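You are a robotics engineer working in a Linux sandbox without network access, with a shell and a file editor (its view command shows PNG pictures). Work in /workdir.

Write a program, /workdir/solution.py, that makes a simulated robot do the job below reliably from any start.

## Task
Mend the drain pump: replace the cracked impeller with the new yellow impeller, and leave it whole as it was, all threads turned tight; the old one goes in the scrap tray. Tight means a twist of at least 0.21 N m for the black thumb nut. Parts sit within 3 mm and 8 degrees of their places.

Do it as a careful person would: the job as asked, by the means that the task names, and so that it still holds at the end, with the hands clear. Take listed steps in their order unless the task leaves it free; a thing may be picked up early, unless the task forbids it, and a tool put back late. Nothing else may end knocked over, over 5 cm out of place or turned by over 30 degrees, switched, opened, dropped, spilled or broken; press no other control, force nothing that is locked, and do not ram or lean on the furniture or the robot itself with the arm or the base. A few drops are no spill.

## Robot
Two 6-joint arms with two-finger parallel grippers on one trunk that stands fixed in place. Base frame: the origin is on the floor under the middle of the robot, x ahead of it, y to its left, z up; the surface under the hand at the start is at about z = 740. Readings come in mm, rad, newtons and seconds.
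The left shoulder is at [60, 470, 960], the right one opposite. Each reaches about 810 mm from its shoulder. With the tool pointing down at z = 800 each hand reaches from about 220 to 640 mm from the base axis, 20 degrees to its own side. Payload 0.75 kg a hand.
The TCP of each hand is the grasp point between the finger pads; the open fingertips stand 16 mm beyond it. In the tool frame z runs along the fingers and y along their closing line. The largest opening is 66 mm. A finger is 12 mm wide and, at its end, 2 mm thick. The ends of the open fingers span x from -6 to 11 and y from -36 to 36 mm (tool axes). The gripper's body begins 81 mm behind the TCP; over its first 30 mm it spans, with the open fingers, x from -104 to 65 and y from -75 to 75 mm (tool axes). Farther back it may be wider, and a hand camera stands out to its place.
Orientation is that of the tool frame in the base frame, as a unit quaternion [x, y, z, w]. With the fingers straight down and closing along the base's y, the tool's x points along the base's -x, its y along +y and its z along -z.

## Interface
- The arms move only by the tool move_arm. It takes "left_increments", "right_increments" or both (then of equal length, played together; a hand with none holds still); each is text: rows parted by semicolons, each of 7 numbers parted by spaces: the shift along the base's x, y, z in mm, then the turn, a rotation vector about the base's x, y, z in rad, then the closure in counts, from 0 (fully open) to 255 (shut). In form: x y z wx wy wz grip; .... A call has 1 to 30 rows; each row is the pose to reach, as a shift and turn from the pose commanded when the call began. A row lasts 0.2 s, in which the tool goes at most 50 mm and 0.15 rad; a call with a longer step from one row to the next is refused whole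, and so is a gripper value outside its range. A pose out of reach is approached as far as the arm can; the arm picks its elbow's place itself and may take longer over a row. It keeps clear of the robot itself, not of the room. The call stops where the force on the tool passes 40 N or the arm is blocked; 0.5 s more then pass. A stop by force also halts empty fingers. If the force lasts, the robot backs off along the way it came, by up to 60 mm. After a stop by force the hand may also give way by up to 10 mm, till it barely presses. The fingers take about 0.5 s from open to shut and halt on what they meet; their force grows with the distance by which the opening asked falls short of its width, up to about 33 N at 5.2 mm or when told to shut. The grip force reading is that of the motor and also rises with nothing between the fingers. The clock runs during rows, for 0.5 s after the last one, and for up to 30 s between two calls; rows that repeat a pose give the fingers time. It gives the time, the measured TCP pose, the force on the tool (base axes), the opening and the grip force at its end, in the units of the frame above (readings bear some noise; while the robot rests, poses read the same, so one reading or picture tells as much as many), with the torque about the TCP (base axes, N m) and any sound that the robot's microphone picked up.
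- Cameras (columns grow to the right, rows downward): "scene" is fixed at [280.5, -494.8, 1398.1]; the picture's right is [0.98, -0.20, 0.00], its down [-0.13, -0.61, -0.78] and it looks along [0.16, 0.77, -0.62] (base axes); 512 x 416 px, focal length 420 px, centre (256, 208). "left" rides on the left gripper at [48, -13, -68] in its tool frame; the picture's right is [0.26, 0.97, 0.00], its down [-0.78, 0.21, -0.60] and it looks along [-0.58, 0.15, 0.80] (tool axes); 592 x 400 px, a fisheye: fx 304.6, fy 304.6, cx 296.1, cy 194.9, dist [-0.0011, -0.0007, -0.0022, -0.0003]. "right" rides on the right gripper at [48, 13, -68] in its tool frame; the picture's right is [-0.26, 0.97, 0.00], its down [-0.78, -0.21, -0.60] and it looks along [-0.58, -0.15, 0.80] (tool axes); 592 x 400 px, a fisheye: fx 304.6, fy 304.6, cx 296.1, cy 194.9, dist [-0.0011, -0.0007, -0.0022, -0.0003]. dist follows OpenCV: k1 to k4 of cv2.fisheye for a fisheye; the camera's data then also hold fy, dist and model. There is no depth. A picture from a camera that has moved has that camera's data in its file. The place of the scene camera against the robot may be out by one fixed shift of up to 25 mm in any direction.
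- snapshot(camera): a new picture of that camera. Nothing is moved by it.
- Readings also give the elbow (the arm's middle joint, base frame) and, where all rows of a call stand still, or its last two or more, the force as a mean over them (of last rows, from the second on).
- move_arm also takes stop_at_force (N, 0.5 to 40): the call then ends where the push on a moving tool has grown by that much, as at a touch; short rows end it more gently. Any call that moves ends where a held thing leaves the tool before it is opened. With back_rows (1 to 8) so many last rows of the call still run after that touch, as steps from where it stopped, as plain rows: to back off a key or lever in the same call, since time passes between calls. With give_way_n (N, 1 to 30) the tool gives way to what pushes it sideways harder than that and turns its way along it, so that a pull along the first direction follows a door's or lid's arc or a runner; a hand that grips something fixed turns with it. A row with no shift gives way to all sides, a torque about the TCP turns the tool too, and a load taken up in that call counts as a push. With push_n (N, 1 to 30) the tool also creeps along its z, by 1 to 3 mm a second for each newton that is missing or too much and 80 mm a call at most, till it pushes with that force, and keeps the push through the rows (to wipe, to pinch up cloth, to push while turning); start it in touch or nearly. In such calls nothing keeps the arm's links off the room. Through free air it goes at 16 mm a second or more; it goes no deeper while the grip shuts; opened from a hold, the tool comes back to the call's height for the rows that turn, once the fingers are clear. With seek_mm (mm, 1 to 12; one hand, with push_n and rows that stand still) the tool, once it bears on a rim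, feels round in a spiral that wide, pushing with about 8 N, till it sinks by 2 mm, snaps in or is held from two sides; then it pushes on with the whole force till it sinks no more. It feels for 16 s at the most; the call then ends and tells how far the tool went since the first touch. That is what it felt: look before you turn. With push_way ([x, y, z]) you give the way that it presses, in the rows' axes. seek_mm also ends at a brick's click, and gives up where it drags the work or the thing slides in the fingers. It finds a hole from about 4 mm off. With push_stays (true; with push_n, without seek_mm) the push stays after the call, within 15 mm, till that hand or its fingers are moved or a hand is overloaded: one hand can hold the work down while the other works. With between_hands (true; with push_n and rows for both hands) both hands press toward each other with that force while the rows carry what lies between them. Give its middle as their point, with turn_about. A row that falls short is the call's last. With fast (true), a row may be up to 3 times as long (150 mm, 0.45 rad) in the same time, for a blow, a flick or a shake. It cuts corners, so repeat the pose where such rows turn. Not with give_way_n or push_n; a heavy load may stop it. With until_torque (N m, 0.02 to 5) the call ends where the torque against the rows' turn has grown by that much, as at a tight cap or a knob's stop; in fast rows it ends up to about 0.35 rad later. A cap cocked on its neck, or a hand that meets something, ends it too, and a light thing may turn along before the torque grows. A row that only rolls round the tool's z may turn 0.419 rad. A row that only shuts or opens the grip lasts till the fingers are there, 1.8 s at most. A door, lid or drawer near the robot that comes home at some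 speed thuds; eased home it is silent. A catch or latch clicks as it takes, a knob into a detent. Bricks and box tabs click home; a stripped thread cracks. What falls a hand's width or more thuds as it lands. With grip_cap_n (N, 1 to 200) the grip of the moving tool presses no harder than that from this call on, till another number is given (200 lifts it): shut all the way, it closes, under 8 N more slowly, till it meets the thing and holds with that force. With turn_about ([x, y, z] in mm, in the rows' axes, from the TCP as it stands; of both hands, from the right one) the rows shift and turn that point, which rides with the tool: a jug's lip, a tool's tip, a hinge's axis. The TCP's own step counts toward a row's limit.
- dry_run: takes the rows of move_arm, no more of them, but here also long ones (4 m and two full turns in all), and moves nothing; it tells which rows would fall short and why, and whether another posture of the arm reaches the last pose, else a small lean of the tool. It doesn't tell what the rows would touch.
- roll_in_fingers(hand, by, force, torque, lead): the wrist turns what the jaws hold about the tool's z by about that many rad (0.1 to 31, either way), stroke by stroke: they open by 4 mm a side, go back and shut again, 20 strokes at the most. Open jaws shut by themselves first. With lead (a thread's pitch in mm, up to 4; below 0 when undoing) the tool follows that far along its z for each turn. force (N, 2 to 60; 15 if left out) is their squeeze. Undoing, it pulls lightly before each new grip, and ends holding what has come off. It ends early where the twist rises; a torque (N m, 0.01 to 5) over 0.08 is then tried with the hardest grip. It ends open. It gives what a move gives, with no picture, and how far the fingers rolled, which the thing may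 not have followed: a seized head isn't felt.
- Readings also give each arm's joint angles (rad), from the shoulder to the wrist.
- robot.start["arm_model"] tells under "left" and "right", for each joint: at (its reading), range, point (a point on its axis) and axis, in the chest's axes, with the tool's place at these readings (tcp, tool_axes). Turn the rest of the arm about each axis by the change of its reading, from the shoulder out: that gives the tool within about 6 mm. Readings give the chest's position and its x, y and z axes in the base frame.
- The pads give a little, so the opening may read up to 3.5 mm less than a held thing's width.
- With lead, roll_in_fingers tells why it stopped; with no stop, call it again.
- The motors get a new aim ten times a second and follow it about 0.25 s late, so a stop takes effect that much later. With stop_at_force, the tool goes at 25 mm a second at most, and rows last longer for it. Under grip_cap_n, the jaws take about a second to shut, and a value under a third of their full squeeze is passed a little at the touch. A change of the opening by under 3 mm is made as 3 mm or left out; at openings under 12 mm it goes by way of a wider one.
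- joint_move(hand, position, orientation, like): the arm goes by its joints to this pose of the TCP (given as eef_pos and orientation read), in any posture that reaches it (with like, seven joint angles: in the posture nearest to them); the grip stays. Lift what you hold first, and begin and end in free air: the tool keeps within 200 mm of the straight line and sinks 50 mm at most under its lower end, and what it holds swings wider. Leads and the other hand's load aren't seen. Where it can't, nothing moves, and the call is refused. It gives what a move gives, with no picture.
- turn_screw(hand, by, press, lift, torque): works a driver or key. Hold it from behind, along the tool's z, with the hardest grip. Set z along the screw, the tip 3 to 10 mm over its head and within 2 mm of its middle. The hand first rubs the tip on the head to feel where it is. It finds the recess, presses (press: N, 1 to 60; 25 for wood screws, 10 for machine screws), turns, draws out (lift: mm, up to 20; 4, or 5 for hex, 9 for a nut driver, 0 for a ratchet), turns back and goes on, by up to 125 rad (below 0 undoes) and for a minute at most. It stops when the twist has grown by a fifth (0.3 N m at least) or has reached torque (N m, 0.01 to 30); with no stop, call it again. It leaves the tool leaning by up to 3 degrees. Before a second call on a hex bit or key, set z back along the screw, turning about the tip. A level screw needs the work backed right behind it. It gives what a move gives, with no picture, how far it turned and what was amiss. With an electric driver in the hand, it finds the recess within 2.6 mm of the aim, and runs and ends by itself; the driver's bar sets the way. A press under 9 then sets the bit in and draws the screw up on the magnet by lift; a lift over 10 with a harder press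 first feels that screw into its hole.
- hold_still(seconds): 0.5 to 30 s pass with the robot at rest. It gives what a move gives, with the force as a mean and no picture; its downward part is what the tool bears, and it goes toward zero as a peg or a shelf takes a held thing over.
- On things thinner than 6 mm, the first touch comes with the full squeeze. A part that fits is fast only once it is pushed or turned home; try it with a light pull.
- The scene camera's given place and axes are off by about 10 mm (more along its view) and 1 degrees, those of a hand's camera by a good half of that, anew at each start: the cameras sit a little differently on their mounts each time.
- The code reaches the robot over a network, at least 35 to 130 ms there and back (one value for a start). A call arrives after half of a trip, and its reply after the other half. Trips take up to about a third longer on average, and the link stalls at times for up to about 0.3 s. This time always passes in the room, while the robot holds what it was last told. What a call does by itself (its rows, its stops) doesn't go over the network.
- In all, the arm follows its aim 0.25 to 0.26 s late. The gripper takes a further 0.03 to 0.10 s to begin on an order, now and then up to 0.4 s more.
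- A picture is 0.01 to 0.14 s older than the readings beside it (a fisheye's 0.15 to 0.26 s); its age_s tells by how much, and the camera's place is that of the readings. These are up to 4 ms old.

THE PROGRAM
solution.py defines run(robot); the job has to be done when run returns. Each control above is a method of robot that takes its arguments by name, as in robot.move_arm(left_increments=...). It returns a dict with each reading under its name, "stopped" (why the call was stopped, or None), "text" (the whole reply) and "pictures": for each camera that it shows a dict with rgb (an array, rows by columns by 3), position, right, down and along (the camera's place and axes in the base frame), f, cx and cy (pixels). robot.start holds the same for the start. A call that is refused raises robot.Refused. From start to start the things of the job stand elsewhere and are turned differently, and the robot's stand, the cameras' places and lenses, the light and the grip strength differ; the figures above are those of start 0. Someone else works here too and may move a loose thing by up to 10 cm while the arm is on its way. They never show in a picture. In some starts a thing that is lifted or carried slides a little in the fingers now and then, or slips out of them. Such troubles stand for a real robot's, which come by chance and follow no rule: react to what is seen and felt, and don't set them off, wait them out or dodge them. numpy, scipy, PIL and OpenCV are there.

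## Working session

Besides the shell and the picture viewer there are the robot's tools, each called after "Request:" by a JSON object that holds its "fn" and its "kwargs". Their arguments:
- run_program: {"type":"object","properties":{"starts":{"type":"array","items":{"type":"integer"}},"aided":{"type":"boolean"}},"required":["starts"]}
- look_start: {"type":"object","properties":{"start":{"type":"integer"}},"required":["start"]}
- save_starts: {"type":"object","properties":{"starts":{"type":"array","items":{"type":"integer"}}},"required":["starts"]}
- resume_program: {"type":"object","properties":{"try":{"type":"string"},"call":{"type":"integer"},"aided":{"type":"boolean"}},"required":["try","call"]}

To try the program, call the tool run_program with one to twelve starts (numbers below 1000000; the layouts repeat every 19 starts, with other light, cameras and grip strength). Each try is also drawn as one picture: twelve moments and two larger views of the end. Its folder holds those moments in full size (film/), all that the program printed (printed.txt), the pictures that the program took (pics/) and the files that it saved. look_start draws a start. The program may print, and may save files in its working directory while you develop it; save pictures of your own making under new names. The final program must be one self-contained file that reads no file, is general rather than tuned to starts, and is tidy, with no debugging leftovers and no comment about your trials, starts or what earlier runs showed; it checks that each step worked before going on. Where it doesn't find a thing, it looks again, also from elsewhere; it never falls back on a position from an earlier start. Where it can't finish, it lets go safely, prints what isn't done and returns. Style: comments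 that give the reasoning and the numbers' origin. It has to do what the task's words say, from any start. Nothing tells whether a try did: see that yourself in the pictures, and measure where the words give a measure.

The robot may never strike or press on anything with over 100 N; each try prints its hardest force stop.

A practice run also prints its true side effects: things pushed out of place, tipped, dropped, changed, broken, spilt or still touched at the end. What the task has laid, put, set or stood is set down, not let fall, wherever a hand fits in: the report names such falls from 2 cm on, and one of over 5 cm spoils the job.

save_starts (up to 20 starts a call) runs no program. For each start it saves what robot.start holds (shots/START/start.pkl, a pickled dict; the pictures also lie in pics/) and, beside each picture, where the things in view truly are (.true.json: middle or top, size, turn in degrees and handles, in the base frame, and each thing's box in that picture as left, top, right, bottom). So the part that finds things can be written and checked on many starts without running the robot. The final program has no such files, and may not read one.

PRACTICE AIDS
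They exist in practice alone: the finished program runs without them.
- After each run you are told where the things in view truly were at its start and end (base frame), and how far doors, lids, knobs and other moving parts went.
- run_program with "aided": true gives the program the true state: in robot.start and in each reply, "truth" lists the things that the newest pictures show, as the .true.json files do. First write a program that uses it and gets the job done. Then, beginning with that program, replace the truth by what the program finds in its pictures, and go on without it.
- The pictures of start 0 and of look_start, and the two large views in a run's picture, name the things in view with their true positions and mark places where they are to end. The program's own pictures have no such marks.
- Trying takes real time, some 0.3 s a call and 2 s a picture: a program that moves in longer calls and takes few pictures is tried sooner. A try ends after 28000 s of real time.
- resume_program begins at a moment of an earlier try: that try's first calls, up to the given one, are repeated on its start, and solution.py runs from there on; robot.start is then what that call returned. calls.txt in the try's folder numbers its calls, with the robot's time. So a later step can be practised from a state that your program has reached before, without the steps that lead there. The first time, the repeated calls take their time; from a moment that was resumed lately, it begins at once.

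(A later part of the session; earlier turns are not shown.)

```bash
cd /workdir/dev && cat src/10_math.py src/20_solids.py src/30_models.py src/50_arm.py
```

```text
import copy
from collections import namedtuple

import cv2
import numpy as np
from scipy.spatial import ConvexHull
from scipy.spatial.transform import Rotation

# ----------------------------------------------------------------------------- poses
# Poses are 4 x 4 matrices; lengths are in mm, angles in rad.

DOWN = np.diag([-1.0, 1.0, -1.0])      # fingers straight down, closing along y
UP = np.array([0.0, 0.0, 1.0])


def turn(v):
    """Rotation matrix of a rotation vector."""
    return cv2.Rodrigues(np.array(v, float))[0]


def rotvec(R):
    return Rotation.from_matrix(R[:3, :3]).as_rotvec()


def pose(p=(0, 0, 0), R=None):
    T = np.eye(4)
    T[:3, 3] = p
    if R is not None:
        T[:3, :3] = R
    return T


def upright(p, yaw=0.0):
    return pose(p, turn(yaw * UP))


def yaw_of(T):
    return bearing(T[:, 0])


def tilt_of(T):
    """Angle between a frame's z and the vertical."""
    return np.arccos(np.clip(T[2, 2], -1, 1))


def inv(T):
    return pose(-T[:3, :3].T @ T[:3, 3], T[:3, :3].T)


def apply(T, points):
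    return np.asarray(points, float) @ T[:3, :3].T + T[:3, 3]


def nudge(x):
    """Pose of a shift and a rotation vector."""
    return pose(x[:3], turn(x[3:]))


def gap(A, B):
    """Shift and turn, in base axes, that take pose B to pose A."""
    return np.r_[A[:3, 3] - B[:3, 3], rotvec(A[:3, :3] @ B[:3, :3].T)]


def offset(T, x):
    """Pose T shifted and turned about its own origin, in base axes; undoes gap."""
    return pose(T[:3, 3] + x[:3], turn(x[3:]) @ T[:3, :3])


def raised(T, dz):
    return pose(dz * UP) @ T


def unit(v):
    return v / (np.linalg.norm(v, axis=-1, keepdims=True) + 1e-12)


def wrap(angle, period=2 * np.pi):
    return (angle + period / 2) % period - period / 2


def bearing(v):
    return np.arctan2(v[1], v[0])


def attitudes(period, count=48):
    """Rotations some 30 degrees apart, all round, for a body that looks the same after a turn by period about its z."""
    for k in range(count):
        axis = turn(2.4 * k * UP) @ turn([0, np.arccos(1 - 2 * k / (count - 1)), 0])       # a golden-angle spiral
        for spin in np.linspace(0, period, max(1, round(period / 0.55)), endpoint=False):
            yield axis @ turn(spin * UP)


def squared_up(M):
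    """Nearest rotation to axes that were given with few digits."""
    U, _, V = np.linalg.svd(M)
    return U @ V


# ----------------------------------------------------------------------------- shapes

# Colours as (brightness, red - blue, green - magenta), typical of the cameras' pictures.
# Only their differences are used, so exposure and colour cast matter little.
CHANNELS = np.array([[1 / 3, 1 / 3, 1 / 3], [1, 0, -1], [-0.5, 1, -0.5]], np.float32)
PAINT = {'bench': (135, -40, 3), 'wood': (160, 100, 15), 'black': (50, 2, 0), 'white': (200, 5, 1),
         'orange': (125, 150, -30), 'brass': (85, 90, 0), 'steel': (150, 8, 0), 'hole': (35, 15, 0),
         'yellow': (165, 150, 45), 'red': (100, 140, -65), 'finger': (42, 2, 0), 'bore': (110, 8, 0),
         'brown': (110, 70, 5), 'seal': (95, 110, -35)}
ALIKE = {'hole': 'black', 'bore': 'black', 'steel': 'white', 'brass': 'wood', 'brown': 'wood', 'seal': 'red'}


class Solid:
    """A convex body of one colour. Only the outline of a traced solid is used for measuring."""

    def __init__(self, points, paint, traced=True):
        self.points, self.paint, self.traced = np.array(points, float), paint, traced
        hull = ConvexHull(self.points)
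        _, first, face = np.unique(np.round(hull.equations, 5) + 0.0, axis=0, return_index=True, return_inverse=True)
        face = face.ravel()
        self.planes = hull.equations[first]
        self.middle, self.volume = self.points.mean(0), hull.volume
        self.radius = np.linalg.norm(self.points - self.middle, axis=1).max()
        # Each edge: its two corners and the two faces that meet there.
        self.edges = np.array([(*np.delete(hull.simplices[a], k), face[a], face[b])
                               for a, around in enumerate(hull.neighbors) for k, b in enumerate(around)
                               if face[a] < face[b]])

    def moved(self, T):
        solid = copy.copy(self)
        solid.points, solid.middle, solid.planes = apply(T, self.points), apply(T, self.middle), self.planes @ inv(T)
        return solid


def moved(solids, T):
    return [s.moved(T) for s in solids]


def ring(x, y, r, n=24):
    """Corners of a polygon that stands in for a circle of radius r."""
    a = np.arange(n) * 2 * np.pi / n
    r *= 1 + (np.pi / n) ** 2 / 3
    return np.column_stack([x + r * np.cos(a), y + r * np.sin(a)])


def prism(corners, z0, z1, paint, traced=True):
    return Solid([(x, y, z) for z in (z0, z1) for x, y in corners], paint, traced)


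def box(x0, x1, y0, y1, z0, z1, paint, traced=True):
    return prism([(x0, y0), (x1, y0), (x1, y1), (x0, y1)], z0, z1, paint, traced)


def lathed(x, y, profile, paint, traced=True):
    """A body of revolution from its radii and heights."""
    n = 32 if profile[0][0] > 18 else 24 if profile[0][0] > 10 else 16
    return Solid([(*p, z) for r, z in profile for p in ring(x, y, r, n)], paint, traced)


def cylinder(x, y, r, z0, z1, paint, traced=True):
    return lathed(x, y, [(r, z0), (r, z1)], paint, traced)


def cast(solids, rays):
    """Depth and number of the first solid that each ray from the origin meets (-1: none)."""
    depth, which = np.full(len(rays), np.inf), np.full(len(rays), -1)
    for k, solid in enumerate(solids):
        near = np.flatnonzero(solid.middle @ solid.middle - np.maximum(rays @ solid.middle, 0) ** 2 < solid.radius ** 2)
        if not len(near):
            continue
        slope = rays[near] @ solid.planes[:, :3].T
        entering = slope < -1e-9
        t = -solid.planes[:, 3] / np.where(entering, slope, np.maximum(slope, 1e-9))
        enter, leave = np.where(entering, t, 0).max(1), np.where(entering, np.inf, t).min(1)
        hit = (enter < leave) & (enter < depth[near])
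        depth[near[hit]], which[near[hit]] = enter[hit], k
    return depth, which


def clearance(these, those, enough):
    """The least gap between two sets of solids, judged by their faces, up to enough; below zero they may overlap."""
    def beyond(a, b):
        return (b.points @ a.planes[:, :3].T + a.planes[:, 3]).min(0).max()

    least = enough
    for a in these:
        for b in those:
            if np.linalg.norm(a.middle - b.middle) - a.radius - b.radius < least:
                least = min(least, max(beyond(a, b), beyond(b, a)))
    return least


def lowest(solids):
    return min(s.points[:, 2].min() for s in solids)


def paints(solids):
    """Colours by solid number; number -1 gives the bench."""
    return np.array([PAINT[s.paint] for s in solids] + [PAINT['bench']], float)


# ----------------------------------------------------------------------------- the things
BENCH_Z = 740.0
STUDS = [(-12.0, 54.0), (-12.0, -54.0)]
FLANGE_Z, IMPELLER_Z, NUT_Z = 78.0, 82.0, 108.0
SHAFT_TOP, STUD_TOP = 97.5, 122.0

PUMP = [
    box(-60, 60, -85, 85, 0, 11.3, 'wood'),
    *[cylinder(x, y, 4.1, 12.3, 12.8, 'steel') for x in (-48, 48) for y in (-73, 73)],
    box(-44, -15, -23, 23, 25, 58, 'orange', False),
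    box(-20, 30, -26, 26, 20, 60, 'black', False),
    cylinder(0, 0, 17, 55, 74, 'black', False),
    *[box(-28, 42, s * 27, s * 44, 10, 55, 'wood', False) for s in (-1, 1)],
    prism([(x, s * y) for x, y in ((-32.8, 20.1), (-22.5, 60.9), (-18.1, 63.8), (-2.1, 63.6), (32.5, 20.1))
           for s in (-1, 1)], 72.7, FLANGE_Z, 'black'),
    *[cylinder(x, y, 2.8, FLANGE_Z, STUD_TOP, 'steel', False) for x, y in STUDS],
    cylinder(0, 0, 28.45, FLANGE_Z, 78.85, 'seal'),
    lathed(0, 0, [(24.3, FLANGE_Z), (24.3, 80.45), (23.3, 81.45)], 'black'),
    cylinder(0, 0, 2.8, 81, SHAFT_TOP, 'black', False),
]

HOUSING = [
    cylinder(0, 0, 29, 0, 30.4, 'white'),
    cylinder(0, 0, 15.1, 25, 56.3, 'white'),
    cylinder(0, 0, 12, 55, 56.32, 'bore', False),
    Solid([(x, y, z) for x in (20, 61.6) for y, z in ring(0, 14.4, 9.5, 16)], 'white'),
    *[cylinder(x, y, 8.5, 0, 30, 'white') for x, y in STUDS],
    *[prism([(x * t + d * 1.8, y * t + d * np.sign(y) * 0.4) for t in (0.4, 0.95) for d in (-1, 1)], 0, 30.1, 'white')
      for x, y in STUDS],
]

NUT = [
    cylinder(0, 0, 7.5, 0, 7.2, 'brass', False),
    cylinder(0, 0, 13.4, 7.1, 17, 'black'),
    cylinder(0, 0, 4.76, 16, 17.02, 'brass'),
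    cylinder(0, 0, 2.6, -0.02, 17.04, 'hole', False),
]

TRAY_FLOOR = 4.0
TRAY = [
    box(-60, 60, -50, 50, 0, TRAY_FLOOR, 'red', False),
    *[box(s * 62, s * 65, -47, 47, 0, 30, 'red') for s in (-1, 1)],
    *[box(-57, 57, s * 52, s * 55, 0, 30, 'red') for s in (-1, 1)],
    *[prism(np.array([(65, 47), (62.7, 52.7), (57, 55), (57, 50), (60, 47)]) * [a, b], 0, 30, 'red')
      for a in (-1, 1) for b in (-1, 1)],
]


def leaflet(y0, y1):
    """The leaflet's sheet, leaning back from its foot on the y axis."""
    return [Solid([(0.6 * z + d, y, z) for z in (0, 290) for d in (0, 3) for y in (y0, y1)], 'white')]


def impeller(paint):
    return [cylinder(0, 0, 20.35, 0, 2.6, paint), lathed(0, 0, [(7.3, 1), (7.3, 25), (5.3, 28.6)], paint),
            box(-19.9, 19.9, -1.37, 1.37, 1, 13.4, paint), box(-1.37, 1.37, -19.9, 19.9, 1, 13.4, paint)]


def finger(side):
    """One finger in tool axes with the jaws shut: the wedge, the bulge behind it and the root."""
    wedge = [(8.28, 0.2, 16.05), (-1.38, -0.08, 15.52), (8.28, 1.68, 16.05), (-1.38, 1.68, 15.02),
             (19.87, 6.0, -39.83), (19.45, 26.26, -39.83), (-21.78, 5.65, -40.27), (-18.78, 26.26, -40.24)]
    bulge = [(x, y - slope * (z + 52), z) for y, slope in ((7.2, 0.107), (26.5, 0.3)) for x, z in ring(20.3, -50.4, 8.5, 16)]
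    root = [(x, y, z) for x in (-23, 19) for y, z in ((6, -40), (21, -40), (8, -60), (27, -60), (9, -75), (27, -75))]
    return [Solid(np.array(points) * [1, side, 1], 'finger', points is wedge) for points in (wedge, bulge, root)]


FINGERS = {side: finger(side) for side in (-1, 1)}


def fingers(opening):
    return [s for side in (-1, 1) for s in moved(FINGERS[side], pose([0, side * opening / 2, 0]))]


# The rest of the hand, as the other hand's camera shows it: rail, body and wrist, the box on its bracket, the fisheye.
GRIPPER = [box(-20, 20, -75, 75, -97, -72, 'finger'), box(-40, 35, -38, 38, -235, -97, 'finger'),
           Solid([(x, y, z) for x, z in ((-40, -113), (-99, -93), (-109, -117), (-75, -135), (-40, -131))
                  for y in (-24, 24)], 'finger'),
           Solid([(x, y, z) for x, z in ((20, -79), (44, -70), (58, -66), (67, -79), (53, -90), (20, -87))
                  for y in (-25, 25)], 'finger')]
PAD = np.array([0, 0, 11.0])            # where the pads bear, in tool axes

# A round place to hold a part by: the point between the pads, its axis, the width read in the grip and the opening on the
# way in. A part is fitted by its first hold; the others serve when it has fallen over.
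Hold = namedtuple('Hold', 'point axis width opening')
NUT_HOLDS = [Hold((0, 0, 11), UP, 26.4, 42)]
IMPELLER_HOLDS = [Hold((0, 0, 20.5), UP, 13.6, 34), Hold((0, 0, 2), UP, 39.5, 56)]
HOUSING_HOLDS = [Hold((0, 0, 41), UP, 29, 48), Hold((48, 0, 14.4), (1, 0, 0), 18, 36),
                 *[Hold((x, y, 15), UP, 16, 32) for x, y in STUDS]]
# ----------------------------------------------------------------------------- the arms

JOINTS = [0, 1, 3, 4, 5, 6]            # the third of the seven readings is a dummy
OPEN = 66.0
MM_PER_RAD = np.array([1, 1, 1, 200, 200, 200.0])      # a turn weighs as it moves the tool, 200 mm from the wrist
# How far a joint's command must lead before the joint follows, and how far the joint sags; at 450 mm of reach.
BAND = np.array([4.5, 13, 8, 2, 1, 4]) / 1000
SAG = np.array([0, -18, -8, 0, 0, 0]) / 1000
STIFFNESS = np.array([195, 195, 195, 45, 45, 20]) * 1000.0      # N mm per rad that a blocked joint lags
MOST_LEAD = np.array([0.05, 0.09, 0.07, 0.05, 0.05, 0.05])      # with more, the robot takes the arm for blocked
TOUCH = 7.0                             # N: friction alone reads up to 5 N going up or down
# The readings' errors act like offsets of the six joints, a shift, and a small rest that is local to a posture.
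LASTING_ERROR = [0.02, 0.01, 0.015, 0.045, 0.03, 0.045, 4, 4, 6]
LOCAL_ERROR = [0.5, 0.5, 0.5, 0.002, 0.002, 0.002]
# The left hand camera in tool axes, as the pictures' data give it; the right one is its mirror image.
MOUNT = pose([48.8, -11.9, -67.4], squared_up([[0.2563, -0.7758, -0.5765], [0.9666, 0.2059, 0.1527], [0.0002, -0.5964, 0.8027]]))


class Trouble(Exception):
    """A step did not go as it should; the text says what was seen or felt."""


class Stopped(Trouble):
    """The robot has cut a move short."""


def counts(opening):
    return int(round(255 * (1 - opening / OPEN)))


class Chain:
    """An arm's kinematics, from robot.start['arm_model']."""

    def __init__(self, model, chest):
        self.zero, self.range = np.array(model['at'])[JOINTS], np.array(model['range'])[JOINTS]
        self.axes = unit(np.array(model['axis'])[JOINTS]) @ chest[:3, :3].T
        self.points = apply(chest, np.array(model['point'])[JOINTS])
        self.tool = chest @ pose(model['tcp'], squared_up(np.array(model['tool_axes']).T))
        self.shoulder = self.points[1]
        self.hand_length = np.linalg.norm(self.tool[:3, 3] - self.points[4])
        upper = self.points[2] - self.shoulder
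        self.stretch = np.linalg.norm(upper) + np.linalg.norm(self.points[4] - self.points[2])
        # The upper arm's least elevation, 0.02 rad short of the shoulder joint's end.
        self.lowest = np.arctan2(upper[2], upper @ np.cross(self.axes[1], UP)) - (self.range[1, 1] - self.zero[1]) + 0.02

    def forward(self, q):
        """The tool's pose and its Jacobian."""
        T, axes, points = np.eye(4), [], []
        for axis, point, angle in zip(self.axes, self.points, q - self.zero):
            axes.append(T[:3, :3] @ axis)
            points.append(apply(T, point))
            R = turn(axis * angle)
            T = T @ pose(point - R @ point, R)
        T = T @ self.tool
        return T, np.vstack([np.cross(axes, T[:3, 3] - np.array(points)).T, np.transpose(axes)])

    def inverse(self, T, q, hold=0.0):
        """Joint angles for pose T, next to q; hold (mm per rad) keeps them near q where T says little."""
        seed = q = np.array(q, float)
        for _ in range(40):
            F, J = self.forward(q)
            J = J * MM_PER_RAD[:, None]
            step = np.linalg.solve(J.T @ J + np.eye(6) * (9 + hold ** 2), J.T @ (gap(T, F) * MM_PER_RAD) + hold ** 2 * (seed - q))
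            q = q + step / max(1, np.abs(step).max() / 0.3)
            if np.abs(step).max() < 2e-5:
                break
        return q

    def slack(self, T):
        """How far the wrist stays inside the arm's reach at this tool pose; for a low wrist the elbow has to bend."""
        wrist = T[:3, 3] - self.hand_length * T[:3, 2] - self.shoulder
        return self.stretch * np.cos(max(0, self.lowest - np.arcsin(unit(wrist)[2]))) - np.linalg.norm(wrist)

    def posture(self, T):
        """Joint angles for pose T with the elbow up and the last joint within half a turn of its middle."""
        q = np.array([0, 0.5, 1.3, 0, 1.35, 0])               # hand down at mid reach
        q[0] = self.zero[0] + self.axes[0, 2] * wrap(bearing(T[:3, 3] - self.shoulder) - bearing(self.points[4] - self.shoulder))
        F, J = self.forward(q)
        q[5] = rotvec(T[:3, :3] @ F[:3, :3].T) @ J[3:, 5]
        q = self.inverse(T, q)
        q[5] = wrap(q[5])
        return q


class Arm:
    """Moves a hand to true poses, making up for the readings' errors and the joints' friction."""

    def __init__(self, robot, side, belief):
        self.robot, self.side, self.belief = robot, side, belief
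        start = robot.start
        self.chain = Chain(start['arm_model'][side], pose(start['chest position'], squared_up(np.transpose(start['chest axes']))))
        self.mount = MOUNT if side == 'left' else np.diag([1, -1, 1, 1.0]) @ MOUNT @ np.diag([-1, 1, 1, 1.0])
        self.eye = self.mount                                   # where the camera truly sits
        self.lasting, self.local = side + ' lasting', side + ' local'
        belief.forget(self.lasting, LASTING_ERROR)
        belief.forget(self.local, LOCAL_ERROR)
        self.grip, self.held, self.sag = 0, None, SAG
        self.take(start)
        self.aim, self.last_seen = self.q, self.read

    def take(self, reply):
        side = self.side
        self.reply = reply
        self.read = pose(reply[side + '_eef_pos'], Rotation.from_quat(reply[side + '_orientation']).as_matrix())
        self.q = self.chain.inverse(self.read, np.array(reply[side + '_joint angles'])[JOINTS], hold=80)
        self.width = reply[side + '_gripper_width']
        self.force = np.array(reply.get(side + '_mean force', reply[side + '_force']))
        self.torque = np.array(reply[side + '_torque'])
        return reply

    def load(self, q):
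        """Sag and friction of the two lifting joints grow with the reach."""
        reach = np.linalg.norm((self.chain.forward(q)[0][:3, 3] - self.chain.shoulder)[:2]) / 450
        return np.array([1, reach, reach, 1, 1, 1])

    def easy(self, q):
        """The command that holds the arm at q without pushing."""
        return q + self.sag * self.load(q)

    def sync(self):
        """Rows count from the commanded pose, which no reading gives. A move by joints sets it to a known one."""
        self.aim = self.easy(self.q)
        T = self.chain.forward(self.aim)[0]
        self.take(self.robot.joint_move(hand=self.side, position=T[:3, 3].tolist(),
                                        orientation=Rotation.from_matrix(T[:3, :3]).as_quat().tolist(),
                                        like=list(self.reply[self.side + '_joint angles'])))

    def error_map(self, q):
        """Matrix from the lasting and local errors to the tool's shift and turn in this posture."""
        return np.hstack([self.chain.forward(q)[1], np.eye(6)[:, :3], np.eye(6)])

    def error(self, q):
        return self.error_map(q) @ np.r_[self.belief[self.lasting], self.belief[self.local]]

    @property
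    def tool(self):
        """The tool's true pose."""
        return offset(self.read, self.error(self.q))

    def tool_at(self, q):
        return offset(self.chain.forward(q)[0], self.error(q))

    def joints_for(self, T, seed=None):
        """The joint readings at which the tool is truly at T."""
        q = self.chain.posture(T) if seed is None else seed
        for _ in range(2):
            q = self.chain.inverse(offset(T, -self.error(q)), q)
        return q

    def spare_reach(self, T):
        """By how much a true pose is within reach, beyond 4 mm that keep the elbow bent."""
        return self.chain.slack(pose(-self.belief[self.lasting][6:]) @ T) - 4

    def reaches(self, T):
        """Whether the arm gets to a true pose with every joint short of its ends and the wrist well bent."""
        if self.spare_reach(T) < 2:
            return False
        q = self.joints_for(T)
        spare = np.minimum(q - self.chain.range[:, 0], self.chain.range[:, 1] - q) - [0.1, 0.01, 0.1, 0.1, 0.1, 0.2]
        return spare.min() > 0 and q[4] > 0.25 and np.linalg.norm(gap(self.tool_at(q), T) * MM_PER_RAD) < 1

    def eased(self, T, point=(0, 0, 0)):
        """Pose T, leaned toward the shoulder about this point of the tool as far as the reach needs."""
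        pivot = pose(apply(T, point))
        axis = unit(np.cross(T[:3, 3] - self.chain.shoulder, UP))
        for lean in np.arange(0, 0.7, 0.005):
            leaned = pivot @ pose(R=turn(lean * axis)) @ inv(pivot) @ T
            if self.spare_reach(leaned) >= 0:
                return leaned
        raise Trouble('the place is out of reach')

    def facing(self, p, roll=0.0):
        """The pose at p with the fingers down and the last joint at about this angle."""
        return pose(p, turn((bearing(p - self.chain.shoulder) + roll) * UP) @ DOWN)

    def play(self, aims, grip=None):
        """Commands these joint angles, one row each, in as many calls as they need."""
        grip = self.grip if grip is None else grip
        for k in range(0, len(aims), 30):
            start, rows = self.chain.forward(self.aim)[0], [np.zeros(7)]
            for aim in aims[k:k + 30]:
                row = np.r_[gap(self.chain.forward(aim)[0], start), grip]
                if np.linalg.norm(row[3:6] - rows[-1][3:6]) > 3:   # past half a turn the rotation vector flips over
                    row[3:6] -= 2 * np.pi * unit(row[3:6])
                rows.append(row)
            text = '; '.join('%.2f %.2f %.2f %.5f %.5f %.5f %d' % tuple(row) for row in rows[1:])
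            reply = self.take(self.robot.move_arm(**{self.side + '_increments': text}))
            self.aim, self.grip = aim, grip
            why = reply['stopped'] or ('a pose was out of reach' if 'out of reach' in reply['text'] else None)
            if why:
                self.sync()
            self.check_grip()
            if why:
                raise Stopped(why)

    def check_grip(self):
        if self.held and self.width < 4:
            thing, self.held = self.held, None
            thing.lose(fallen=True)
            raise Trouble('the %s slipped out of the fingers' % thing.name)

    def sweep(self, aims, rest=0, grip=None):
        """Like play, with rows put in where a step would be longer than a row may be."""
        rows = [self.aim]
        for aim in aims:
            step = gap(self.chain.forward(aim)[0], self.chain.forward(rows[-1])[0])
            n = int(np.ceil(max(np.linalg.norm(step[:3]) / 44, np.linalg.norm(step[3:]) / 0.14, abs(aim - rows[-1])[5] / 1.5, 1e-6)))
            rows += list(np.linspace(rows[-1], aim, n + 1)[1:])
        self.play(rows[1:] + rows[-1:] * rest, grip)

    def follow(self, path):
        """Takes the joints along a path through free air, leading each by its friction band in the way that it goes."""
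        aims, way, anchor, turned_back = [], np.zeros(6), self.q, self.q
        lead = np.clip(self.aim - self.easy(self.q), -BAND - 0.008, BAND + 0.008)
        for q in path:
            moving = np.abs(q - anchor) > 0.004
            turned_back = np.where(moving & (np.sign(q - anchor) != way), anchor, turned_back)
            way, anchor = np.where(moving, np.sign(q - anchor), way), np.where(moving, q, anchor)
            aims.append(self.easy(q) + np.where(way, way * BAND * self.load(q), lead))
        self.sweep(aims)
        # A joint that has come a good way rests at the edge of its band; what is left over is sag.
        rest = (self.aim - self.easy(self.q)) / self.load(self.q) - way * BAND
        self.sag = self.sag + np.where(way * (self.q - turned_back) > 0.012, 0.5 * np.clip(rest, -0.012, 0.012), 0)

    def line(self, T, step=36.0, start=None, near=False):
        """Joint path on which the TCP goes straight to T while the joints share out the turn."""
        start = self.q if start is None else start
        goal = self.joints_for(T, start if near else None)
        A, B = self.chain.forward(start)[0], self.chain.forward(goal)[0]
        n = int(np.ceil(max(np.linalg.norm(B[:3, 3] - A[:3, 3]) / step, np.abs(goal - start).max() / 0.125,
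                            np.linalg.norm(gap(B, A)[3:]) / 0.125, 1e-6)))
        path = []
        for t in np.arange(1, n) / n:
            q = start + t * (goal - start)
            between = pose(A[:3, 3] + t * (B[:3, 3] - A[:3, 3]), self.chain.forward(q)[0][:3, :3])
            path.append(self.chain.inverse(between, q) if self.chain.slack(between) > 3 else q)
        return path + [goal]

    def go(self, T, point=(0, 0, 0), step=10.0):
        """A short, slow move."""
        self.follow(self.line(self.eased(T, point), step, near=True))

    def wrist_step(self, T, point, miss):
        """The turn of the last three joints that shifts a point of the tool by miss and brings the yaw to T's."""
        J = self.chain.forward(self.q)[1][:, 3:]
        J = np.vstack([(J[:3] + np.cross(J[3:].T, T[:3, :3] @ point).T)[:2], J[5]])
        return np.r_[0, 0, 0, np.linalg.solve(J, np.r_[miss[:2], gap(T, self.tool)[5]])]

    def settle(self, T, point=(0, 0, 0), within=0.8, height=1.5):
        """Corrects till this point of the tool is in its place; the wrist, with the least friction, does the finest part."""
        T = self.eased(T, point)
        for count in range(12):
            miss, spin = apply(T, point) - apply(self.tool, point), gap(T, self.tool)[3:]
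            ease = 1 + 0.06 * count                             # or it would hunt at the edge of a bound
            posed = abs(miss[2]) < height * ease and np.linalg.norm(spin[:2]) < 0.02 * ease
            if posed and abs(spin[2]) < 0.02 * ease and np.linalg.norm(miss[:2]) < within * ease:
                return
            if posed and np.linalg.norm(miss[:2]) < 2.5:
                step = self.wrist_step(T, point, miss)
            else:
                step = self.joints_for(T, self.q) - self.q
            # The command is added to, so a joint that sticks is soon pulled along.
            way = np.sign(step) * (np.abs(step) > 0.002)
            slack = np.maximum(0.6 * BAND * self.load(self.q) - way * (self.aim - self.easy(self.q)), 0)
            self.sweep([self.aim + 0.8 * step + way * slack], rest=1)
        if np.linalg.norm(apply(T, point) - apply(self.tool, point)) > 2 + 2 * height:
            raise Trouble('the hand does not get to its place')

    def slide(self, distance, limit, point=(0, 0, 0), chunk=6.0):
        """Goes straight up (below zero: down) in steps, against a force of up to limit. True if it got all the way."""
        start, sense, trim, effort = self.tool, np.sign(distance), np.zeros(6), 0.0
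        lead, moving, felt = self.aim - self.easy(self.q), True, 0.0
        for _ in range(60):
            gone = sense * (apply(self.tool, point) - apply(start, point))[2]
            if gone > abs(distance) - 1:
                return True
            if felt > max(TOUCH, limit - 2) and (not moving or limit <= TOUCH) or effort > limit + 12:
                return False
            if felt < TOUCH:
                # In free air a joint that this motion turns is led by its band, and the wrist takes out any drift.
                step = min(chunk, abs(distance) - gone)
                here, q = (self.joints_for(self.eased(raised(start, sense * d), point), self.q) for d in (gone, gone + step))
                miss = apply(start, point) - apply(self.tool, point)
                trim = np.clip(trim + 0.6 * self.wrist_step(start, point, miss) * [0, 0, 0, 1, 1, 0], -0.015, 0.015)
                turned = np.abs(q - here) > 0.0004 * step
                aim = self.easy(q) + np.where(turned, np.sign(q - here) * BAND * self.load(q), lead) + trim
                effort = 0.0 if moving and effort > TOUCH else effort + 1.5 * (not moving)
            else:
                # Against a resistance each joint leads by just what a force along the way takes, so nothing is canted.
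                aim = self.easy(self.q)
                effort = max(effort + 3 * (not moving), min(felt + 4, limit))
            push = np.clip(sense * effort * self.chain.forward(self.q)[1][2] / STIFFNESS, -MOST_LEAD, MOST_LEAD)
            before = self.read[2, 3]
            try:
                self.sweep([(self.aim + aim + push) / 2, aim + push], rest=2)
            except Stopped:
                return False
            moving, felt = sense * (self.read[2, 3] - before) > 0.5, -sense * self.force[2]
        return False

    def relax(self):
        """Takes off any push, slowly enough that the hand does not rebound."""
        self.sweep(np.linspace(self.aim, self.easy(self.q), 5)[1:])

    def jaws(self, opening):
        """Opens or shuts the jaws to this width. The big joints go to the middle of their bands, or a jolt would start them."""
        aim = self.aim + (self.easy(self.q) - self.aim) * [0.7, 0.7, 0.7, 0, 0, 0]
        self.sweep([aim], rest=1, grip=counts(opening))

    def roll(self, angle, lift=0.0):
        """Turns the last joint to this angle; the others only follow a thread's lead."""
        aim = np.r_[self.chain.inverse(raised(self.chain.forward(self.aim)[0], lift), self.aim)[:5], angle]
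        self.play(np.linspace(self.aim, aim, int(abs(angle - self.aim[5]) / 0.4) + 2)[1:])

    def snapshot(self):
        """A picture and the tool's pose as read. The wait lets the picture, up to 0.26 s old, catch up."""
        self.take(self.robot.hold_still(seconds=0.5))
        self.check_grip()
        picture = Picture(self.robot.snapshot(camera=self.side)['pictures'][self.side])
        travel = np.linalg.norm(gap(self.read, self.last_seen) * MM_PER_RAD)
        self.belief.forget(self.local, LOCAL_ERROR, keep=0.9 * np.exp(-travel / 80))
        self.last_seen = self.read
        return picture

    def calibrate(self):
        """Finds where the camera truly sits from the fingers' outlines at three openings."""
        def place(x):
            return inv(pose(x[:3]) @ self.mount @ pose(R=turn(x[3:])))

        views = []
        for opening in (20, 42, OPEN):
            self.jaws(opening)
            picture = self.snapshot()
            views.append(View(picture, fingers(self.width), place))
        mean, root = np.zeros(6), np.diag([5, 5, 5, 0.01, 0.01, 0.01])
        fit = Fit(views, search(views[-1:], mean, root)[0], mean, root, (20, 12, 8, 5, 3, 2, 2))
        if fit.share < 0.75:
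            return False
        self.eye = inv(place(fit.x))
        return True
```

```bash
cd /workdir/dev && cat src/60_world.py; cat h2.py slips.py mk.sh sl.sh off.py; cat e12.py
```

```text
# ----------------------------------------------------------------------------- what is where

class Thing:
    """A body whose pose is kept on the bench (on is None), on another thing or in a hand.

    paint is the colour by which it is looked for; it looks the same again after a turn by period.
    A fallen thing need not be upright, nor on the bench itself.
    """

    def __init__(self, name, solids, belief, paint, period, holds=(None,)):
        self.name, self.solids, self.belief = name, solids, belief
        self.paint, self.period, self.holds, self.hold = paint, period, holds, holds[0]
        self.on, self.base, self.seated, self.fallen, self.last_place = None, None, False, False, None
        self.points = np.vstack([s.points for s in solids])
        self.middle = np.average([s.middle for s in solids], axis=0, weights=[s.volume for s in solids])
        self.size = np.ptp(self.points, axis=0)

    def put(self, on, base, sigma, fallen=False):
        self.on, self.base, self.seated, self.fallen = on, base, False, fallen
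        self.belief.forget(self.name, sigma)

    def lose(self, fallen=False):
        self.last_place = self.place
        self.on, self.base, self.seated, self.fallen = None, None, False, self.fallen or fallen

    def doubt(self, shift, spin):
        self.belief.loosen(self.name, [shift / 2] * 3 + [spin] * 3 if self.fallen else standing(shift, spin))

    @property
    def known(self):
        return self.base is not None

    @property
    def local(self):
        return self.base @ nudge(self.belief[self.name])

    @property
    def pose(self):
        frame = np.eye(4) if self.on is None else self.on.tool if isinstance(self.on, Arm) else self.on.pose
        return frame @ self.local

    @property
    def body(self):
        return moved(self.solids, self.pose)

    @property
    def place(self):
        """Where its middle is, or was when last known."""
        return apply(self.pose, self.middle) if self.known else self.last_place

    @property
    def xy(self):
        return self.place[:2]


def standing(shift, spin):
    """Spread of a pose that is unsure on the bench but upright."""
    return [shift, shift, 0.2, 0.002, 0.002, spin]


# A picture with the way from the base's frame to its camera's, the solids in and before it, and a thing's stray colour.
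Shot = namedtuple('Shot', 'picture to_camera others blind stray')


class World:
    def __init__(self, robot):
        self.robot, self.belief = robot, Belief()
        self.left, self.right = Arm(robot, 'left', self.belief), Arm(robot, 'right', self.belief)
        self.pump = Thing('pump', PUMP, self.belief, 'wood', 2 * np.pi)
        self.housing = Thing('pump housing', HOUSING, self.belief, 'white', 2 * np.pi, HOUSING_HOLDS)
        self.nuts = [Thing(name + ' thumb nut', NUT, self.belief, 'black', 0, NUT_HOLDS) for name in ('first', 'second')]
        self.old = Thing('cracked impeller', impeller('brown'), self.belief, 'wood', np.pi / 2, IMPELLER_HOLDS)
        self.new = Thing('yellow impeller', impeller('yellow'), self.belief, 'yellow', np.pi / 2, IMPELLER_HOLDS)
        self.tray = Thing('scrap tray', TRAY, self.belief, 'red', np.pi)
        self.leaflet, self.foot, self.beside = [], np.zeros((0, 2)), np.zeros((0, 2))
        self.things = [self.pump, self.housing, *self.nuts, self.old, self.new, self.tray]
        self.seat(self.housing, pose(FLANGE_Z * UP))
        self.seat(self.old, pose(IMPELLER_Z * UP))
        for nut, stud in zip(self.nuts, STUDS):
            self.seat(nut, pose([*stud, NUT_Z]))

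    def seat(self, part, place):
        part.put(self.pump, place, [0.1] * 3 + [0.001] * 3)
        part.seated, part.hold = True, part.holds[0]

    def placed(self, but=()):
        """The things whose poses are known."""
        return [t for t in self.things if t.known and t not in but and (t.on is not self.pump or self.pump.known)]

    def obstacles(self, but=()):
        return self.leaflet + [s for t in self.placed(but) if not isinstance(t.on, Arm) for s in t.body]

    def view(self, arm, picture, thing):
        """The thing, with what is seated on it, in a hand's picture; and the unknowns on which that depends."""
        group = [t for t in self.things if t is thing or (t.on is thing and t.seated)]
        body = [s for t in group for s in (t.solids if t is thing else moved(t.solids, t.local))]
        to_camera = inv(arm.tool @ arm.eye)
        rest = self.placed(but=group)
        others = [s for t in rest if t.on is not arm for s in moved(t.body, to_camera)]
        blind = moved(fingers(arm.width), inv(arm.eye))
        blind += [s for t in rest if t.on is arm for s in moved(t.body, to_camera)]
        if thing.on is arm:
            names = [thing.name]

            def place(x):
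                return inv(arm.eye) @ thing.base @ nudge(x)
        else:
            stack = [thing] if thing.on is None else [thing.on, thing]
            names = [arm.lasting, arm.local] + [t.name for t in stack]
            error_map, read = arm.error_map(arm.q), picture.given @ inv(arm.mount)

            def place(x):
                T = inv(offset(read, error_map @ x[:15]) @ arm.eye)
                for t, part in zip(stack, x[15:].reshape(-1, 6)):
                    T = T @ t.base @ nudge(part)
                return T
        return View(picture, body, place, others, blind), *self.belief.part(names)

    def measure(self, arm, picture, thing, wide=False, least=15, share=0.6, calm=np.inf):
        """Fits a thing to a hand's picture and, if it matches, corrects the belief.

        A match has at least so many outline points, and lies at most calm deviations from what was believed.
        """
        view, i, mean, root = self.view(arm, picture, thing)
        if len(view.outline(mean)[0]) < least:
            return None
        start = search([view], mean, root)[0] if wide else mean
        fit = Fit([view], start, mean, root, (8, 5, 3, 2, 2) if wide else (6, 4, 3, 2, 2))
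        if fit.share < share or fit.count < least or fit.surprise > calm:
            return None if wide else self.measure(arm, picture, thing, True, least, share, calm)
        self.belief.absorb(i, fit)
        return fit

    def look(self, arm):
        """Takes a picture, and checks by it the thing in the hand and, against the fixed pump, the hand's pose."""
        picture, thing = arm.snapshot(), arm.held
        if thing:
            # One picture tells a tilt poorly from a shift, so a slide is tried without a tilt first.
            for sigma in ([0.3, 0.1, 0.4, 0.002, 0.003, 0.005], [2, 0.3, 3, 0.005, 0.01, 0.2], [2, 2, 2, 0.12, 0.12, 0.1]):
                self.belief.loosen(thing.name, sigma)
                thing.fallen = not self.measure(arm, picture, thing, share=0.75, calm=3.5)
                if not thing.fallen:
                    break
        if self.pump.known:
            self.measure(arm, picture, self.pump, least=40)
        return picture

    def unexplained(self, arm, picture, but=()):
        """Mask of the pixels that neither the fingers nor the things with known poses cover."""
        known = moved([s for t in self.placed(but) for s in t.body], inv(arm.tool @ arm.eye))
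        return ~picture.covered(known + moved(fingers(arm.width + 2), inv(arm.eye)))

    def shot(self, arm, picture, thing):
        """A thing's colour is stray where neither a finger nor something known of a like colour accounts for it."""
        to_camera = inv(arm.tool @ arm.eye)
        others, blind = moved(self.obstacles(but=[thing]), to_camera), moved(fingers(arm.width + 2), inv(arm.eye))
        hidden = picture.covered(others + blind, lambda s: ALIKE.get(s.paint, s.paint) in (thing.paint, 'finger'))
        return Shot(picture, to_camera, others, blind, picture.painted(thing.paint) & ~hidden)

    @staticmethod
    def ground(arm, picture, uv, height=0.0):
        """Where these pixels' rays meet a plane at this height over the bench."""
        camera = arm.tool @ arm.eye
        rays = picture.rays(uv) @ camera[:3, :3].T
        return camera[:3, 3] + rays * (BENCH_Z + height - camera[2, 3]) / np.minimum(rays[..., 2:], -1e-3)

    def patches(self, arm, picture, thing):
        """Places of the patches of a thing's colour that are about its size and have bench around them."""
        size, free = thing.size, self.unexplained(arm, picture, but=[thing])
        mask = self.shot(arm, picture, thing).stray if thing.fallen else picture.painted(thing.paint) & free
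        mask = cv2.morphologyEx(mask.astype(np.uint8), cv2.MORPH_OPEN, np.ones((3, 3)))
        mask = cv2.morphologyEx(mask, cv2.MORPH_CLOSE, np.ones((3 + int(size.max() / 8),) * 2))
        count, labels, stats, middles = cv2.connectedComponentsWithStats(mask)
        bench, found = picture.painted('bench'), []
        for k in range(1, count):
            p = self.ground(arm, picture, middles[k], size[2] / 3)
            scale = np.linalg.norm(p - (arm.tool @ arm.eye)[:3, 3]) / picture.f[0]
            filled = stats[k, cv2.CC_STAT_AREA] * scale ** 2 / (size[0] * size[1])
            if 0.15 < filled < 3 and 150 < p[0] < 800 and abs(p[1]) < 750:
                distance = cv2.distanceTransform((labels != k).astype(np.uint8), cv2.DIST_L2, 3)
                around = bench[(distance > 3) & (distance < 4 + 8 / scale) & free]
                share = around.mean() if around.size else 0.4 * thing.fallen        # it may have fallen on the pump
                if share > 0.35:                                # unlike the pictures on the leaflet
                    found.append((abs(np.log(filled)) - share, p))
        return [p for _, p in sorted(found, key=lambda f: f[0])[:3]]

    def find(self, arm, picture, thing):
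        """Looks for a thing that stands anywhere on the bench in this picture, turned any way."""
        thing.lose()
        size, tries, fits = thing.size.max(), [], []
        for p in self.patches(arm, picture, thing):
            for yaw in np.linspace(0, thing.period, max(4, round(thing.period / 0.8)) if thing.period else 1, endpoint=False):
                thing.put(None, upright([*p[:2], BENCH_Z], yaw) @ pose(thing.middle * [-1, -1, 0]), standing(0.2 * size, 0.25))
                view, _, mean, root = self.view(arm, picture, thing)
                x, cost = search([view], mean, root, rounds=5, count=100)
                tries.append((cost, thing.base, x))
        for cost, base, x in sorted(tries, key=lambda t: t[0])[:4]:
            thing.put(None, base, standing(0.2 * size, 0.25))
            view, i, mean, root = self.view(arm, picture, thing)
            fit = Fit([view], x, mean, root, (8, 5, 3, 2, 2))
            if fit.share > 0.7 and fit.count >= 15:
                fits.append((fit.share - 0.02 * fit.surprise, base, fit))
        thing.base = None
        if fits:
            _, base, fit = max(fits, key=lambda f: f[0])
            thing.put(None, base, standing(0.2 * size, 0.25))
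            self.belief.absorb(i, fit)
        return bool(fits)

    def refind(self, arm, picture, thing):
        """Looks for a loose thing where it was and, if it stands, failing that anywhere in the picture."""
        if thing.known:
            thing.doubt(4, 0.1)
            if self.measure(arm, picture, thing, share=0.8):
                return True
        thing.lose()
        return not thing.fallen and self.find(arm, picture, thing)

    @staticmethod
    def crossing(shots, thing, guess):
        """The point within 60 mm of a guess, at any height, on which the stray colour of most pictures lies."""
        grid = np.mgrid[-60:61:4, -60:61:4, 5:150:4].reshape(3, 31, -1).transpose(1, 2, 0) + [*guess[:2], BENCH_Z]
        votes = 0
        for s in shots:
            blur = 0.3 * thing.size.mean() * s.picture.f[0] / np.linalg.norm(apply(s.to_camera, guess))
            density = cv2.GaussianBlur(s.stray.astype(np.float32), (0, 0), blur)
            votes = votes + np.sqrt(sample(density, s.picture.project(apply(s.to_camera, grid))))
        return grid.reshape(-1, 3)[votes.argmax()], votes.max() / len(shots)

    def identify(self, shots, thing, guess):
        """Finds the pose of a fallen thing near a guess from several pictures, by trying every attitude."""
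        p, vote = self.crossing(shots, thing, guess)
        if vote < 0.25:
            return False

        def place(x):
            return pose(p + x[:3], turn(x[3:6]) @ R) @ pose(-thing.middle)

        # The unknowns are the pose's shift and turn from the attitude R, and a small shift of each camera.
        views = [View(s.picture, thing.solids, lambda x, s=s, k=k: pose(x[6 + 3 * k:][:3]) @ s.to_camera @ place(x),
                      s.others, s.blind) for k, s in enumerate(shots)]
        root = np.diag([0.1 * thing.size.mean()] * 3 + [0.2] * 3 + [0.8] * 3 * len(shots))
        rough, fine, fits = [], [], []
        for R in attitudes(thing.period):
            rough.append((*search(views, np.zeros(len(root)), root[:, :3], 1, 10, 200), R))
        for x, _, R in sorted(rough, key=lambda t: t[1])[:20]:
            fine.append((*search(views, x, root[:, :6], 6, 60, 400), R))
        for x, _, R in sorted(fine, key=lambda t: t[1])[:8]:
            fit = Fit(views, x, x, root, (6, 4, 3, 2, 2))
            cost = np.mean([view.mismatch(view.patch(fit.x, 700), [fit.x], 1) for view in views])
            # It neither sinks into the bench nor floats.
            body = moved(thing.solids, place(fit.x))
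            unsupported = abs(min(lowest(body) - BENCH_Z, max(0, clearance(body, self.obstacles(but=[thing]), 10))))
            if fit.share > 0.75 and fit.count > 40 and unsupported < 8:
                fits.append((fit.share - cost - 0.02 * unsupported, place(fit.x)))
        if fits:
            T = max(fits, key=lambda f: f[0])[1]
            if tilt_of(T) < 0.15 and abs(T[2, 3] - BENCH_Z) < 3.5:
                thing.put(None, upright([*T[:2, 3], BENCH_Z], yaw_of(T)), standing(1, 0.03))
            else:
                thing.put(None, T, [0.7] * 3 + [0.02] * 3, fallen=True)
        return bool(fits)

    def trace_leaflet(self, arm, picture):
        """Finds the line on which the leaflet's white sheet meets the bench, and where it ends."""
        free = self.unexplained(arm, picture)
        sheet = cv2.morphologyEx((picture.painted('white') & free).astype(np.uint8), cv2.MORPH_OPEN, np.ones((5, 5)))
        _, labels, stats, _ = cv2.connectedComponentsWithStats(sheet)
        sheet = (stats[:, cv2.CC_STAT_AREA] > 2000)[labels] & (labels > 0)
        bench = picture.painted('bench') & free
        # The picture's top is toward the robot.
        v, u = np.nonzero(sheet[5:] & ~sheet[4:-1] & bench[:-5])
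        points = self.ground(arm, picture, np.column_stack([u, v + 4.5]))[:, :2]
        self.foot = np.vstack([self.foot, points[(points[:, 0] < 1000) & (np.abs(points[:, 1]) < 650)]])
        best, line = 40, None
        for yaw in np.arange(-0.7, 0.7, 0.02) if len(self.foot) else ():
            x, y = (self.foot @ turn(yaw * UP)[:2, :2]).T
            for front in np.arange(400, 900, 4.0):
                on_line = np.abs(x - front) < 6
                if on_line.sum() > best:
                    best, line = on_line.sum(), upright(BENCH_Z * UP, yaw) @ pose([front, 0, 0])
                    low, high = np.percentile(y[on_line], [3, 97])
        if line is None:
            return
        # The sheet is 430 mm wide. What has not been seen of it may lie to either side, up to where bench shows instead.
        probes = apply(line, [(15, y, 25) for y in np.arange(-700, 700, 4)])
        uv = picture.project(apply(inv(arm.tool @ arm.eye), probes))
        bare = sample(cv2.erode(bench.astype(np.uint8), np.ones((7, 7))), uv[None]).ravel() * picture.inside(uv, 5) > 0
        self.beside = np.vstack([self.beside, probes[bare, :2]])
        y = self.beside @ line[:2, 1]
        self.leaflet = moved(leaflet(y[y < low].max(initial=min(low, high - 430)), y[y > high].min(initial=max(high, low + 430))), line)


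def tr(name=''): return [(t['name'][:9],t['centre'],t['yaw'],t['tilt']) for t in (SPY.truth or []) if name in t['name'] and 'tilt' in t and 'leaf' not in t['name']]
def _wrap(cls,name,after=None):
    f=getattr(cls,name)
    def g(self,*a,**k):
        d=' '.join(x.name if isinstance(x,Thing) else x.side if isinstance(x,Arm) else '%.1f'%x if isinstance(x,(int,float)) else '' for x in a)
        n0=SPY.n
        try: r=f(self,*a,**k)
        except Trouble as e:
            if not hasattr(e,'seen'): e.seen=1; log(f'! #{SPY.n} {SPY.clock:.0f}s in {name} {d}: {e}')
            raise
        log(f'> #{SPY.n} ({SPY.n-n0}) {name} {d} ->',r if isinstance(r,(bool,np.bool_)) else '',after(self,*a,**k) if after else '')
        return r
    setattr(cls,name,g)
def _miss(a,T,point=(0,0,0),*x,**k): T=a.eased(T,point); return (apply(T,point)-apply(a.tool,point)).round(1)
_wrap(Arm,'settle',_miss); _wrap(Arm,'slide',lambda a,*x,**k:(a.force,a.tool[:3,3].round(1)))
_wrap(Arm,'calibrate',lambda a:gap(a.eye,a.mount)[:3].round(1))
def _th(w,arm,pic,t): return (t.pose[:3,3].round(1),round(np.degrees(yaw_of(t.pose))),tr(t.name.split()[-1])) if t.known else tr(t.name.split()[-1])
_wrap(World,'find',_th)
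def _lk(w,arm):
    t=arm.held
    if t: return (t.name,'local',t.local[:3,3].round(1),np.degrees(rotvec(t.local[:3,:3]@DOWN)).round(0),'rel',(inv(w.pump.pose@w.seats[t])@t.pose)[:3,3].round(1),tr(t.name.split()[-1])) 
    return ''
_wrap(World,'look',_lk)
for n in ('pick','put_down','lower','grip','travel','stow','seek'): _wrap(Handling,n)
_wrap(Handling,'inspect',lambda w,t,g:(g.round(),t.known and (t.place.round(),round(np.degrees(tilt_of(t.pose)))),tr(t.name.split()[-1])))
_wrap(Job,'gauge',lambda w,t:round(w.height(t),1))
for n in ('put_on','take_off','regrip_nut'): _wrap(Job,n)
_tn=Job.turn_nut
def _t(self,nut,angle): _tn(self,nut,angle); log('  turn %.2f tz %.2f w %.1f h %.2f'%(angle,self.left.torque[2],self.left.width,self.height(nut)))
Job.turn_nut=_t
def go_on(job,first=0,last=99):
    for k,(name,part,step) in enumerate(job.steps()):
        if not first<=k<=last: continue
        checkpoint(job,str(k)); log('=== step',k,name)
        if not job.attempt(part,step): print('NOT DONE',name); return False
    return True
_pl=Arm.play
def _p(self,aims,grip=None):
    try: _pl(self,aims,grip)
    finally: log('      lead',gap(self.chain.forward(aims[-1])[0],self.read)[:3].round(1),'dq',((aims[-1]-self.q)*1000).round(0))
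Arm.play=_p
def _keep(name):
    f=getattr(World,name)
    def g(self,arm,picture,thing):
        if not getattr(picture,'kept',None)==thing.name:
            picture.kept=thing.name; os.makedirs('finds',exist_ok=True)
            saved=[a.reply for a in self.arms]
            for a in self.arms: a.reply=None
            with open('finds/%04d_%s.pkl'%(SPY.n,thing.name.replace(' ','_')),'wb') as fh: _P(fh).dump((self,arm,picture.data,thing,SPY.truth))
            for a,r in zip(self.arms,saved): a.reply=r
        return f(self,arm,picture,thing)
    setattr(World,name,g)
_keep('find'); _keep('refind'); _wrap(World,'refind',_th)
_last={}
def _watch(r):
    tcps=[np.array(r[s+'_eef_pos']) for s in ('left','right')] if 'left_eef_pos' in r else None
    if tcps is None: return
    for t in r.get('truth') or []:
        if 'tilt' not in t or 'nut' in t['name']: continue
        c=np.array(t['centre']); near=min(np.linalg.norm(c-p) for p in tcps)<70
        o=_last.get(t['name'])
        if o and not o[3] and not near and (np.linalg.norm(c-o[0])>4 or abs(wrap(t['yaw']-o[1],360))>5): log('~ #%d moved'%SPY.n,t['name'],o[0],o[1],'->',c,t['yaw'],t['tilt'],'since',o[4])
        _last[t['name']]=(c,t['yaw'],t['tilt'],near,SPY.n)
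_tk=Arm.take
def _take(self,reply):
    if 'SPY' in globals(): _watch(reply)
    return _tk(self,reply)
Arm.take=_take

_pg=Handling.plan_grasp
def _g(self,arm,thing,*a):
    t0=time.time(); c,h,G=_pg(self,arm,thing,*a)
    if G is not None: log('> plan',arm.side,'cost %.1f'%c,'hold',[x is h for x in thing.holds].index(True),'lean %.0f'%np.degrees(tilt_of(G@pose(R=DOWN))),'inhand %.0f'%np.degrees(tilt_of(inv(G)@thing.pose@pose(R=DOWN))),arm.joints_for(G).round(1),'%.1fs'%(time.time()-t0))
    return c,h,G
Handling.plan_grasp=_g
# practice only: lets go of what is carried at random moments
RATE,MOST=0.005,3
_slip=dict(n=0,rng=None)
_pl2=Arm.play
def _p2(self,aims,grip=None):
    rng=_slip['rng']
    if rng is not None and self.held and grip is None and _slip['n']<MOST and rng.random()<RATE*len(aims):
        k=rng.integers(len(aims))+1; _pl2(self,aims[:k]); thing=self.held; _slip['n']+=1
        log('> SLIP',thing.name,thing.place.round())
        self.held=None
        try:
            _pl2(self,[self.aim],counts(min(OPEN,self.width+5))); _pl2(self,[self.aim],255)
        finally: self.held=thing
        self.check_grip()
        if k<len(aims): _pl2(self,aims[k:])
        return
    _pl2(self,aims,grip)
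Arm.play=_p2
def seed(robot): _slip['rng']=np.random.default_rng(int(abs(robot.start['left_eef_pos'][0]*10+robot.start['left_force'][0]*1000)))
#!/bin/bash
# usage: mk.sh exp.py  -> dev solution;  mk.sh -> final solution
cd /workdir/dev
if [ -n "$1" ]; then cat src/[0-8]*.py harness.py h2.py $1 > ../solution.py; else cat src/*.py > ../solution.py; fi
python3 -m py_compile ../solution.py
#!/bin/bash
# sl.sh run [pattern]: key lines
grep -E '^(>|!|===|~)' /workdir/runs/$1/log.txt | grep -E "${2:-SLIP|inspect|plan|^!|^~|gauge}" | sed -e "s/array(//g; s/\]), /] /g; s/  */ /g; s/\.0,/,/g; s/\.0\]/]/g; s/\.,/,/g; s/\.\]/]/g; s/\[ /[/g; s/thumb //; s/'//g; s/, /,/g" | uniq | cut -c1-${3:-170}
# offline helpers
import pickle,glob,sys,os,time
os.makedirs('/tmp/off',exist_ok=True); os.chdir('/tmp/off')
for f in sorted(glob.glob('/workdir/dev/src/[0-8]*.py'))+['/workdir/dev/harness.py']: exec(open(f).read(),globals())
class FR:
    start={}; Refused=RuntimeError
SPY=Spy(FR())
def load(path): return _U(open(path,'rb')).load()
def load_old(path):
    global Hold
    keep=Hold; Hold=namedtuple('Hold','a b c')
    try: D=load(path)
    finally: Hold=keep
    job=D[0]; job.beside=np.zeros((0,2)); job.doubtful_spots=[]
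    for t in job.things:
        k=t.name.split()[-1]; solids={'nut':NUT,'housing':HOUSING,'tray':TRAY,'pump':PUMP}.get(k) or impeller('yellow' if 'yellow' in t.name else 'brown')
        n=Thing(t.name,solids,t.belief,t.paint,t.period,{'nut':NUT_HOLDS,'housing':HOUSING_HOLDS,'impeller':IMPELLER_HOLDS}.get(k,[None]))
        for a in ('solids','holds','hold','fallen','points','middle','size'): setattr(t,a,getattr(n,a))
        if t.last_place is not None: t.last_place=np.r_[t.last_place,BENCH_Z+50]
    return D
def run(robot):
    robot=spy(robot); job=Job(robot)
    ok=go_on(job); job.attempt(None,job.withdraw); print('done' if ok else 'FAILED',SPY.n)
```

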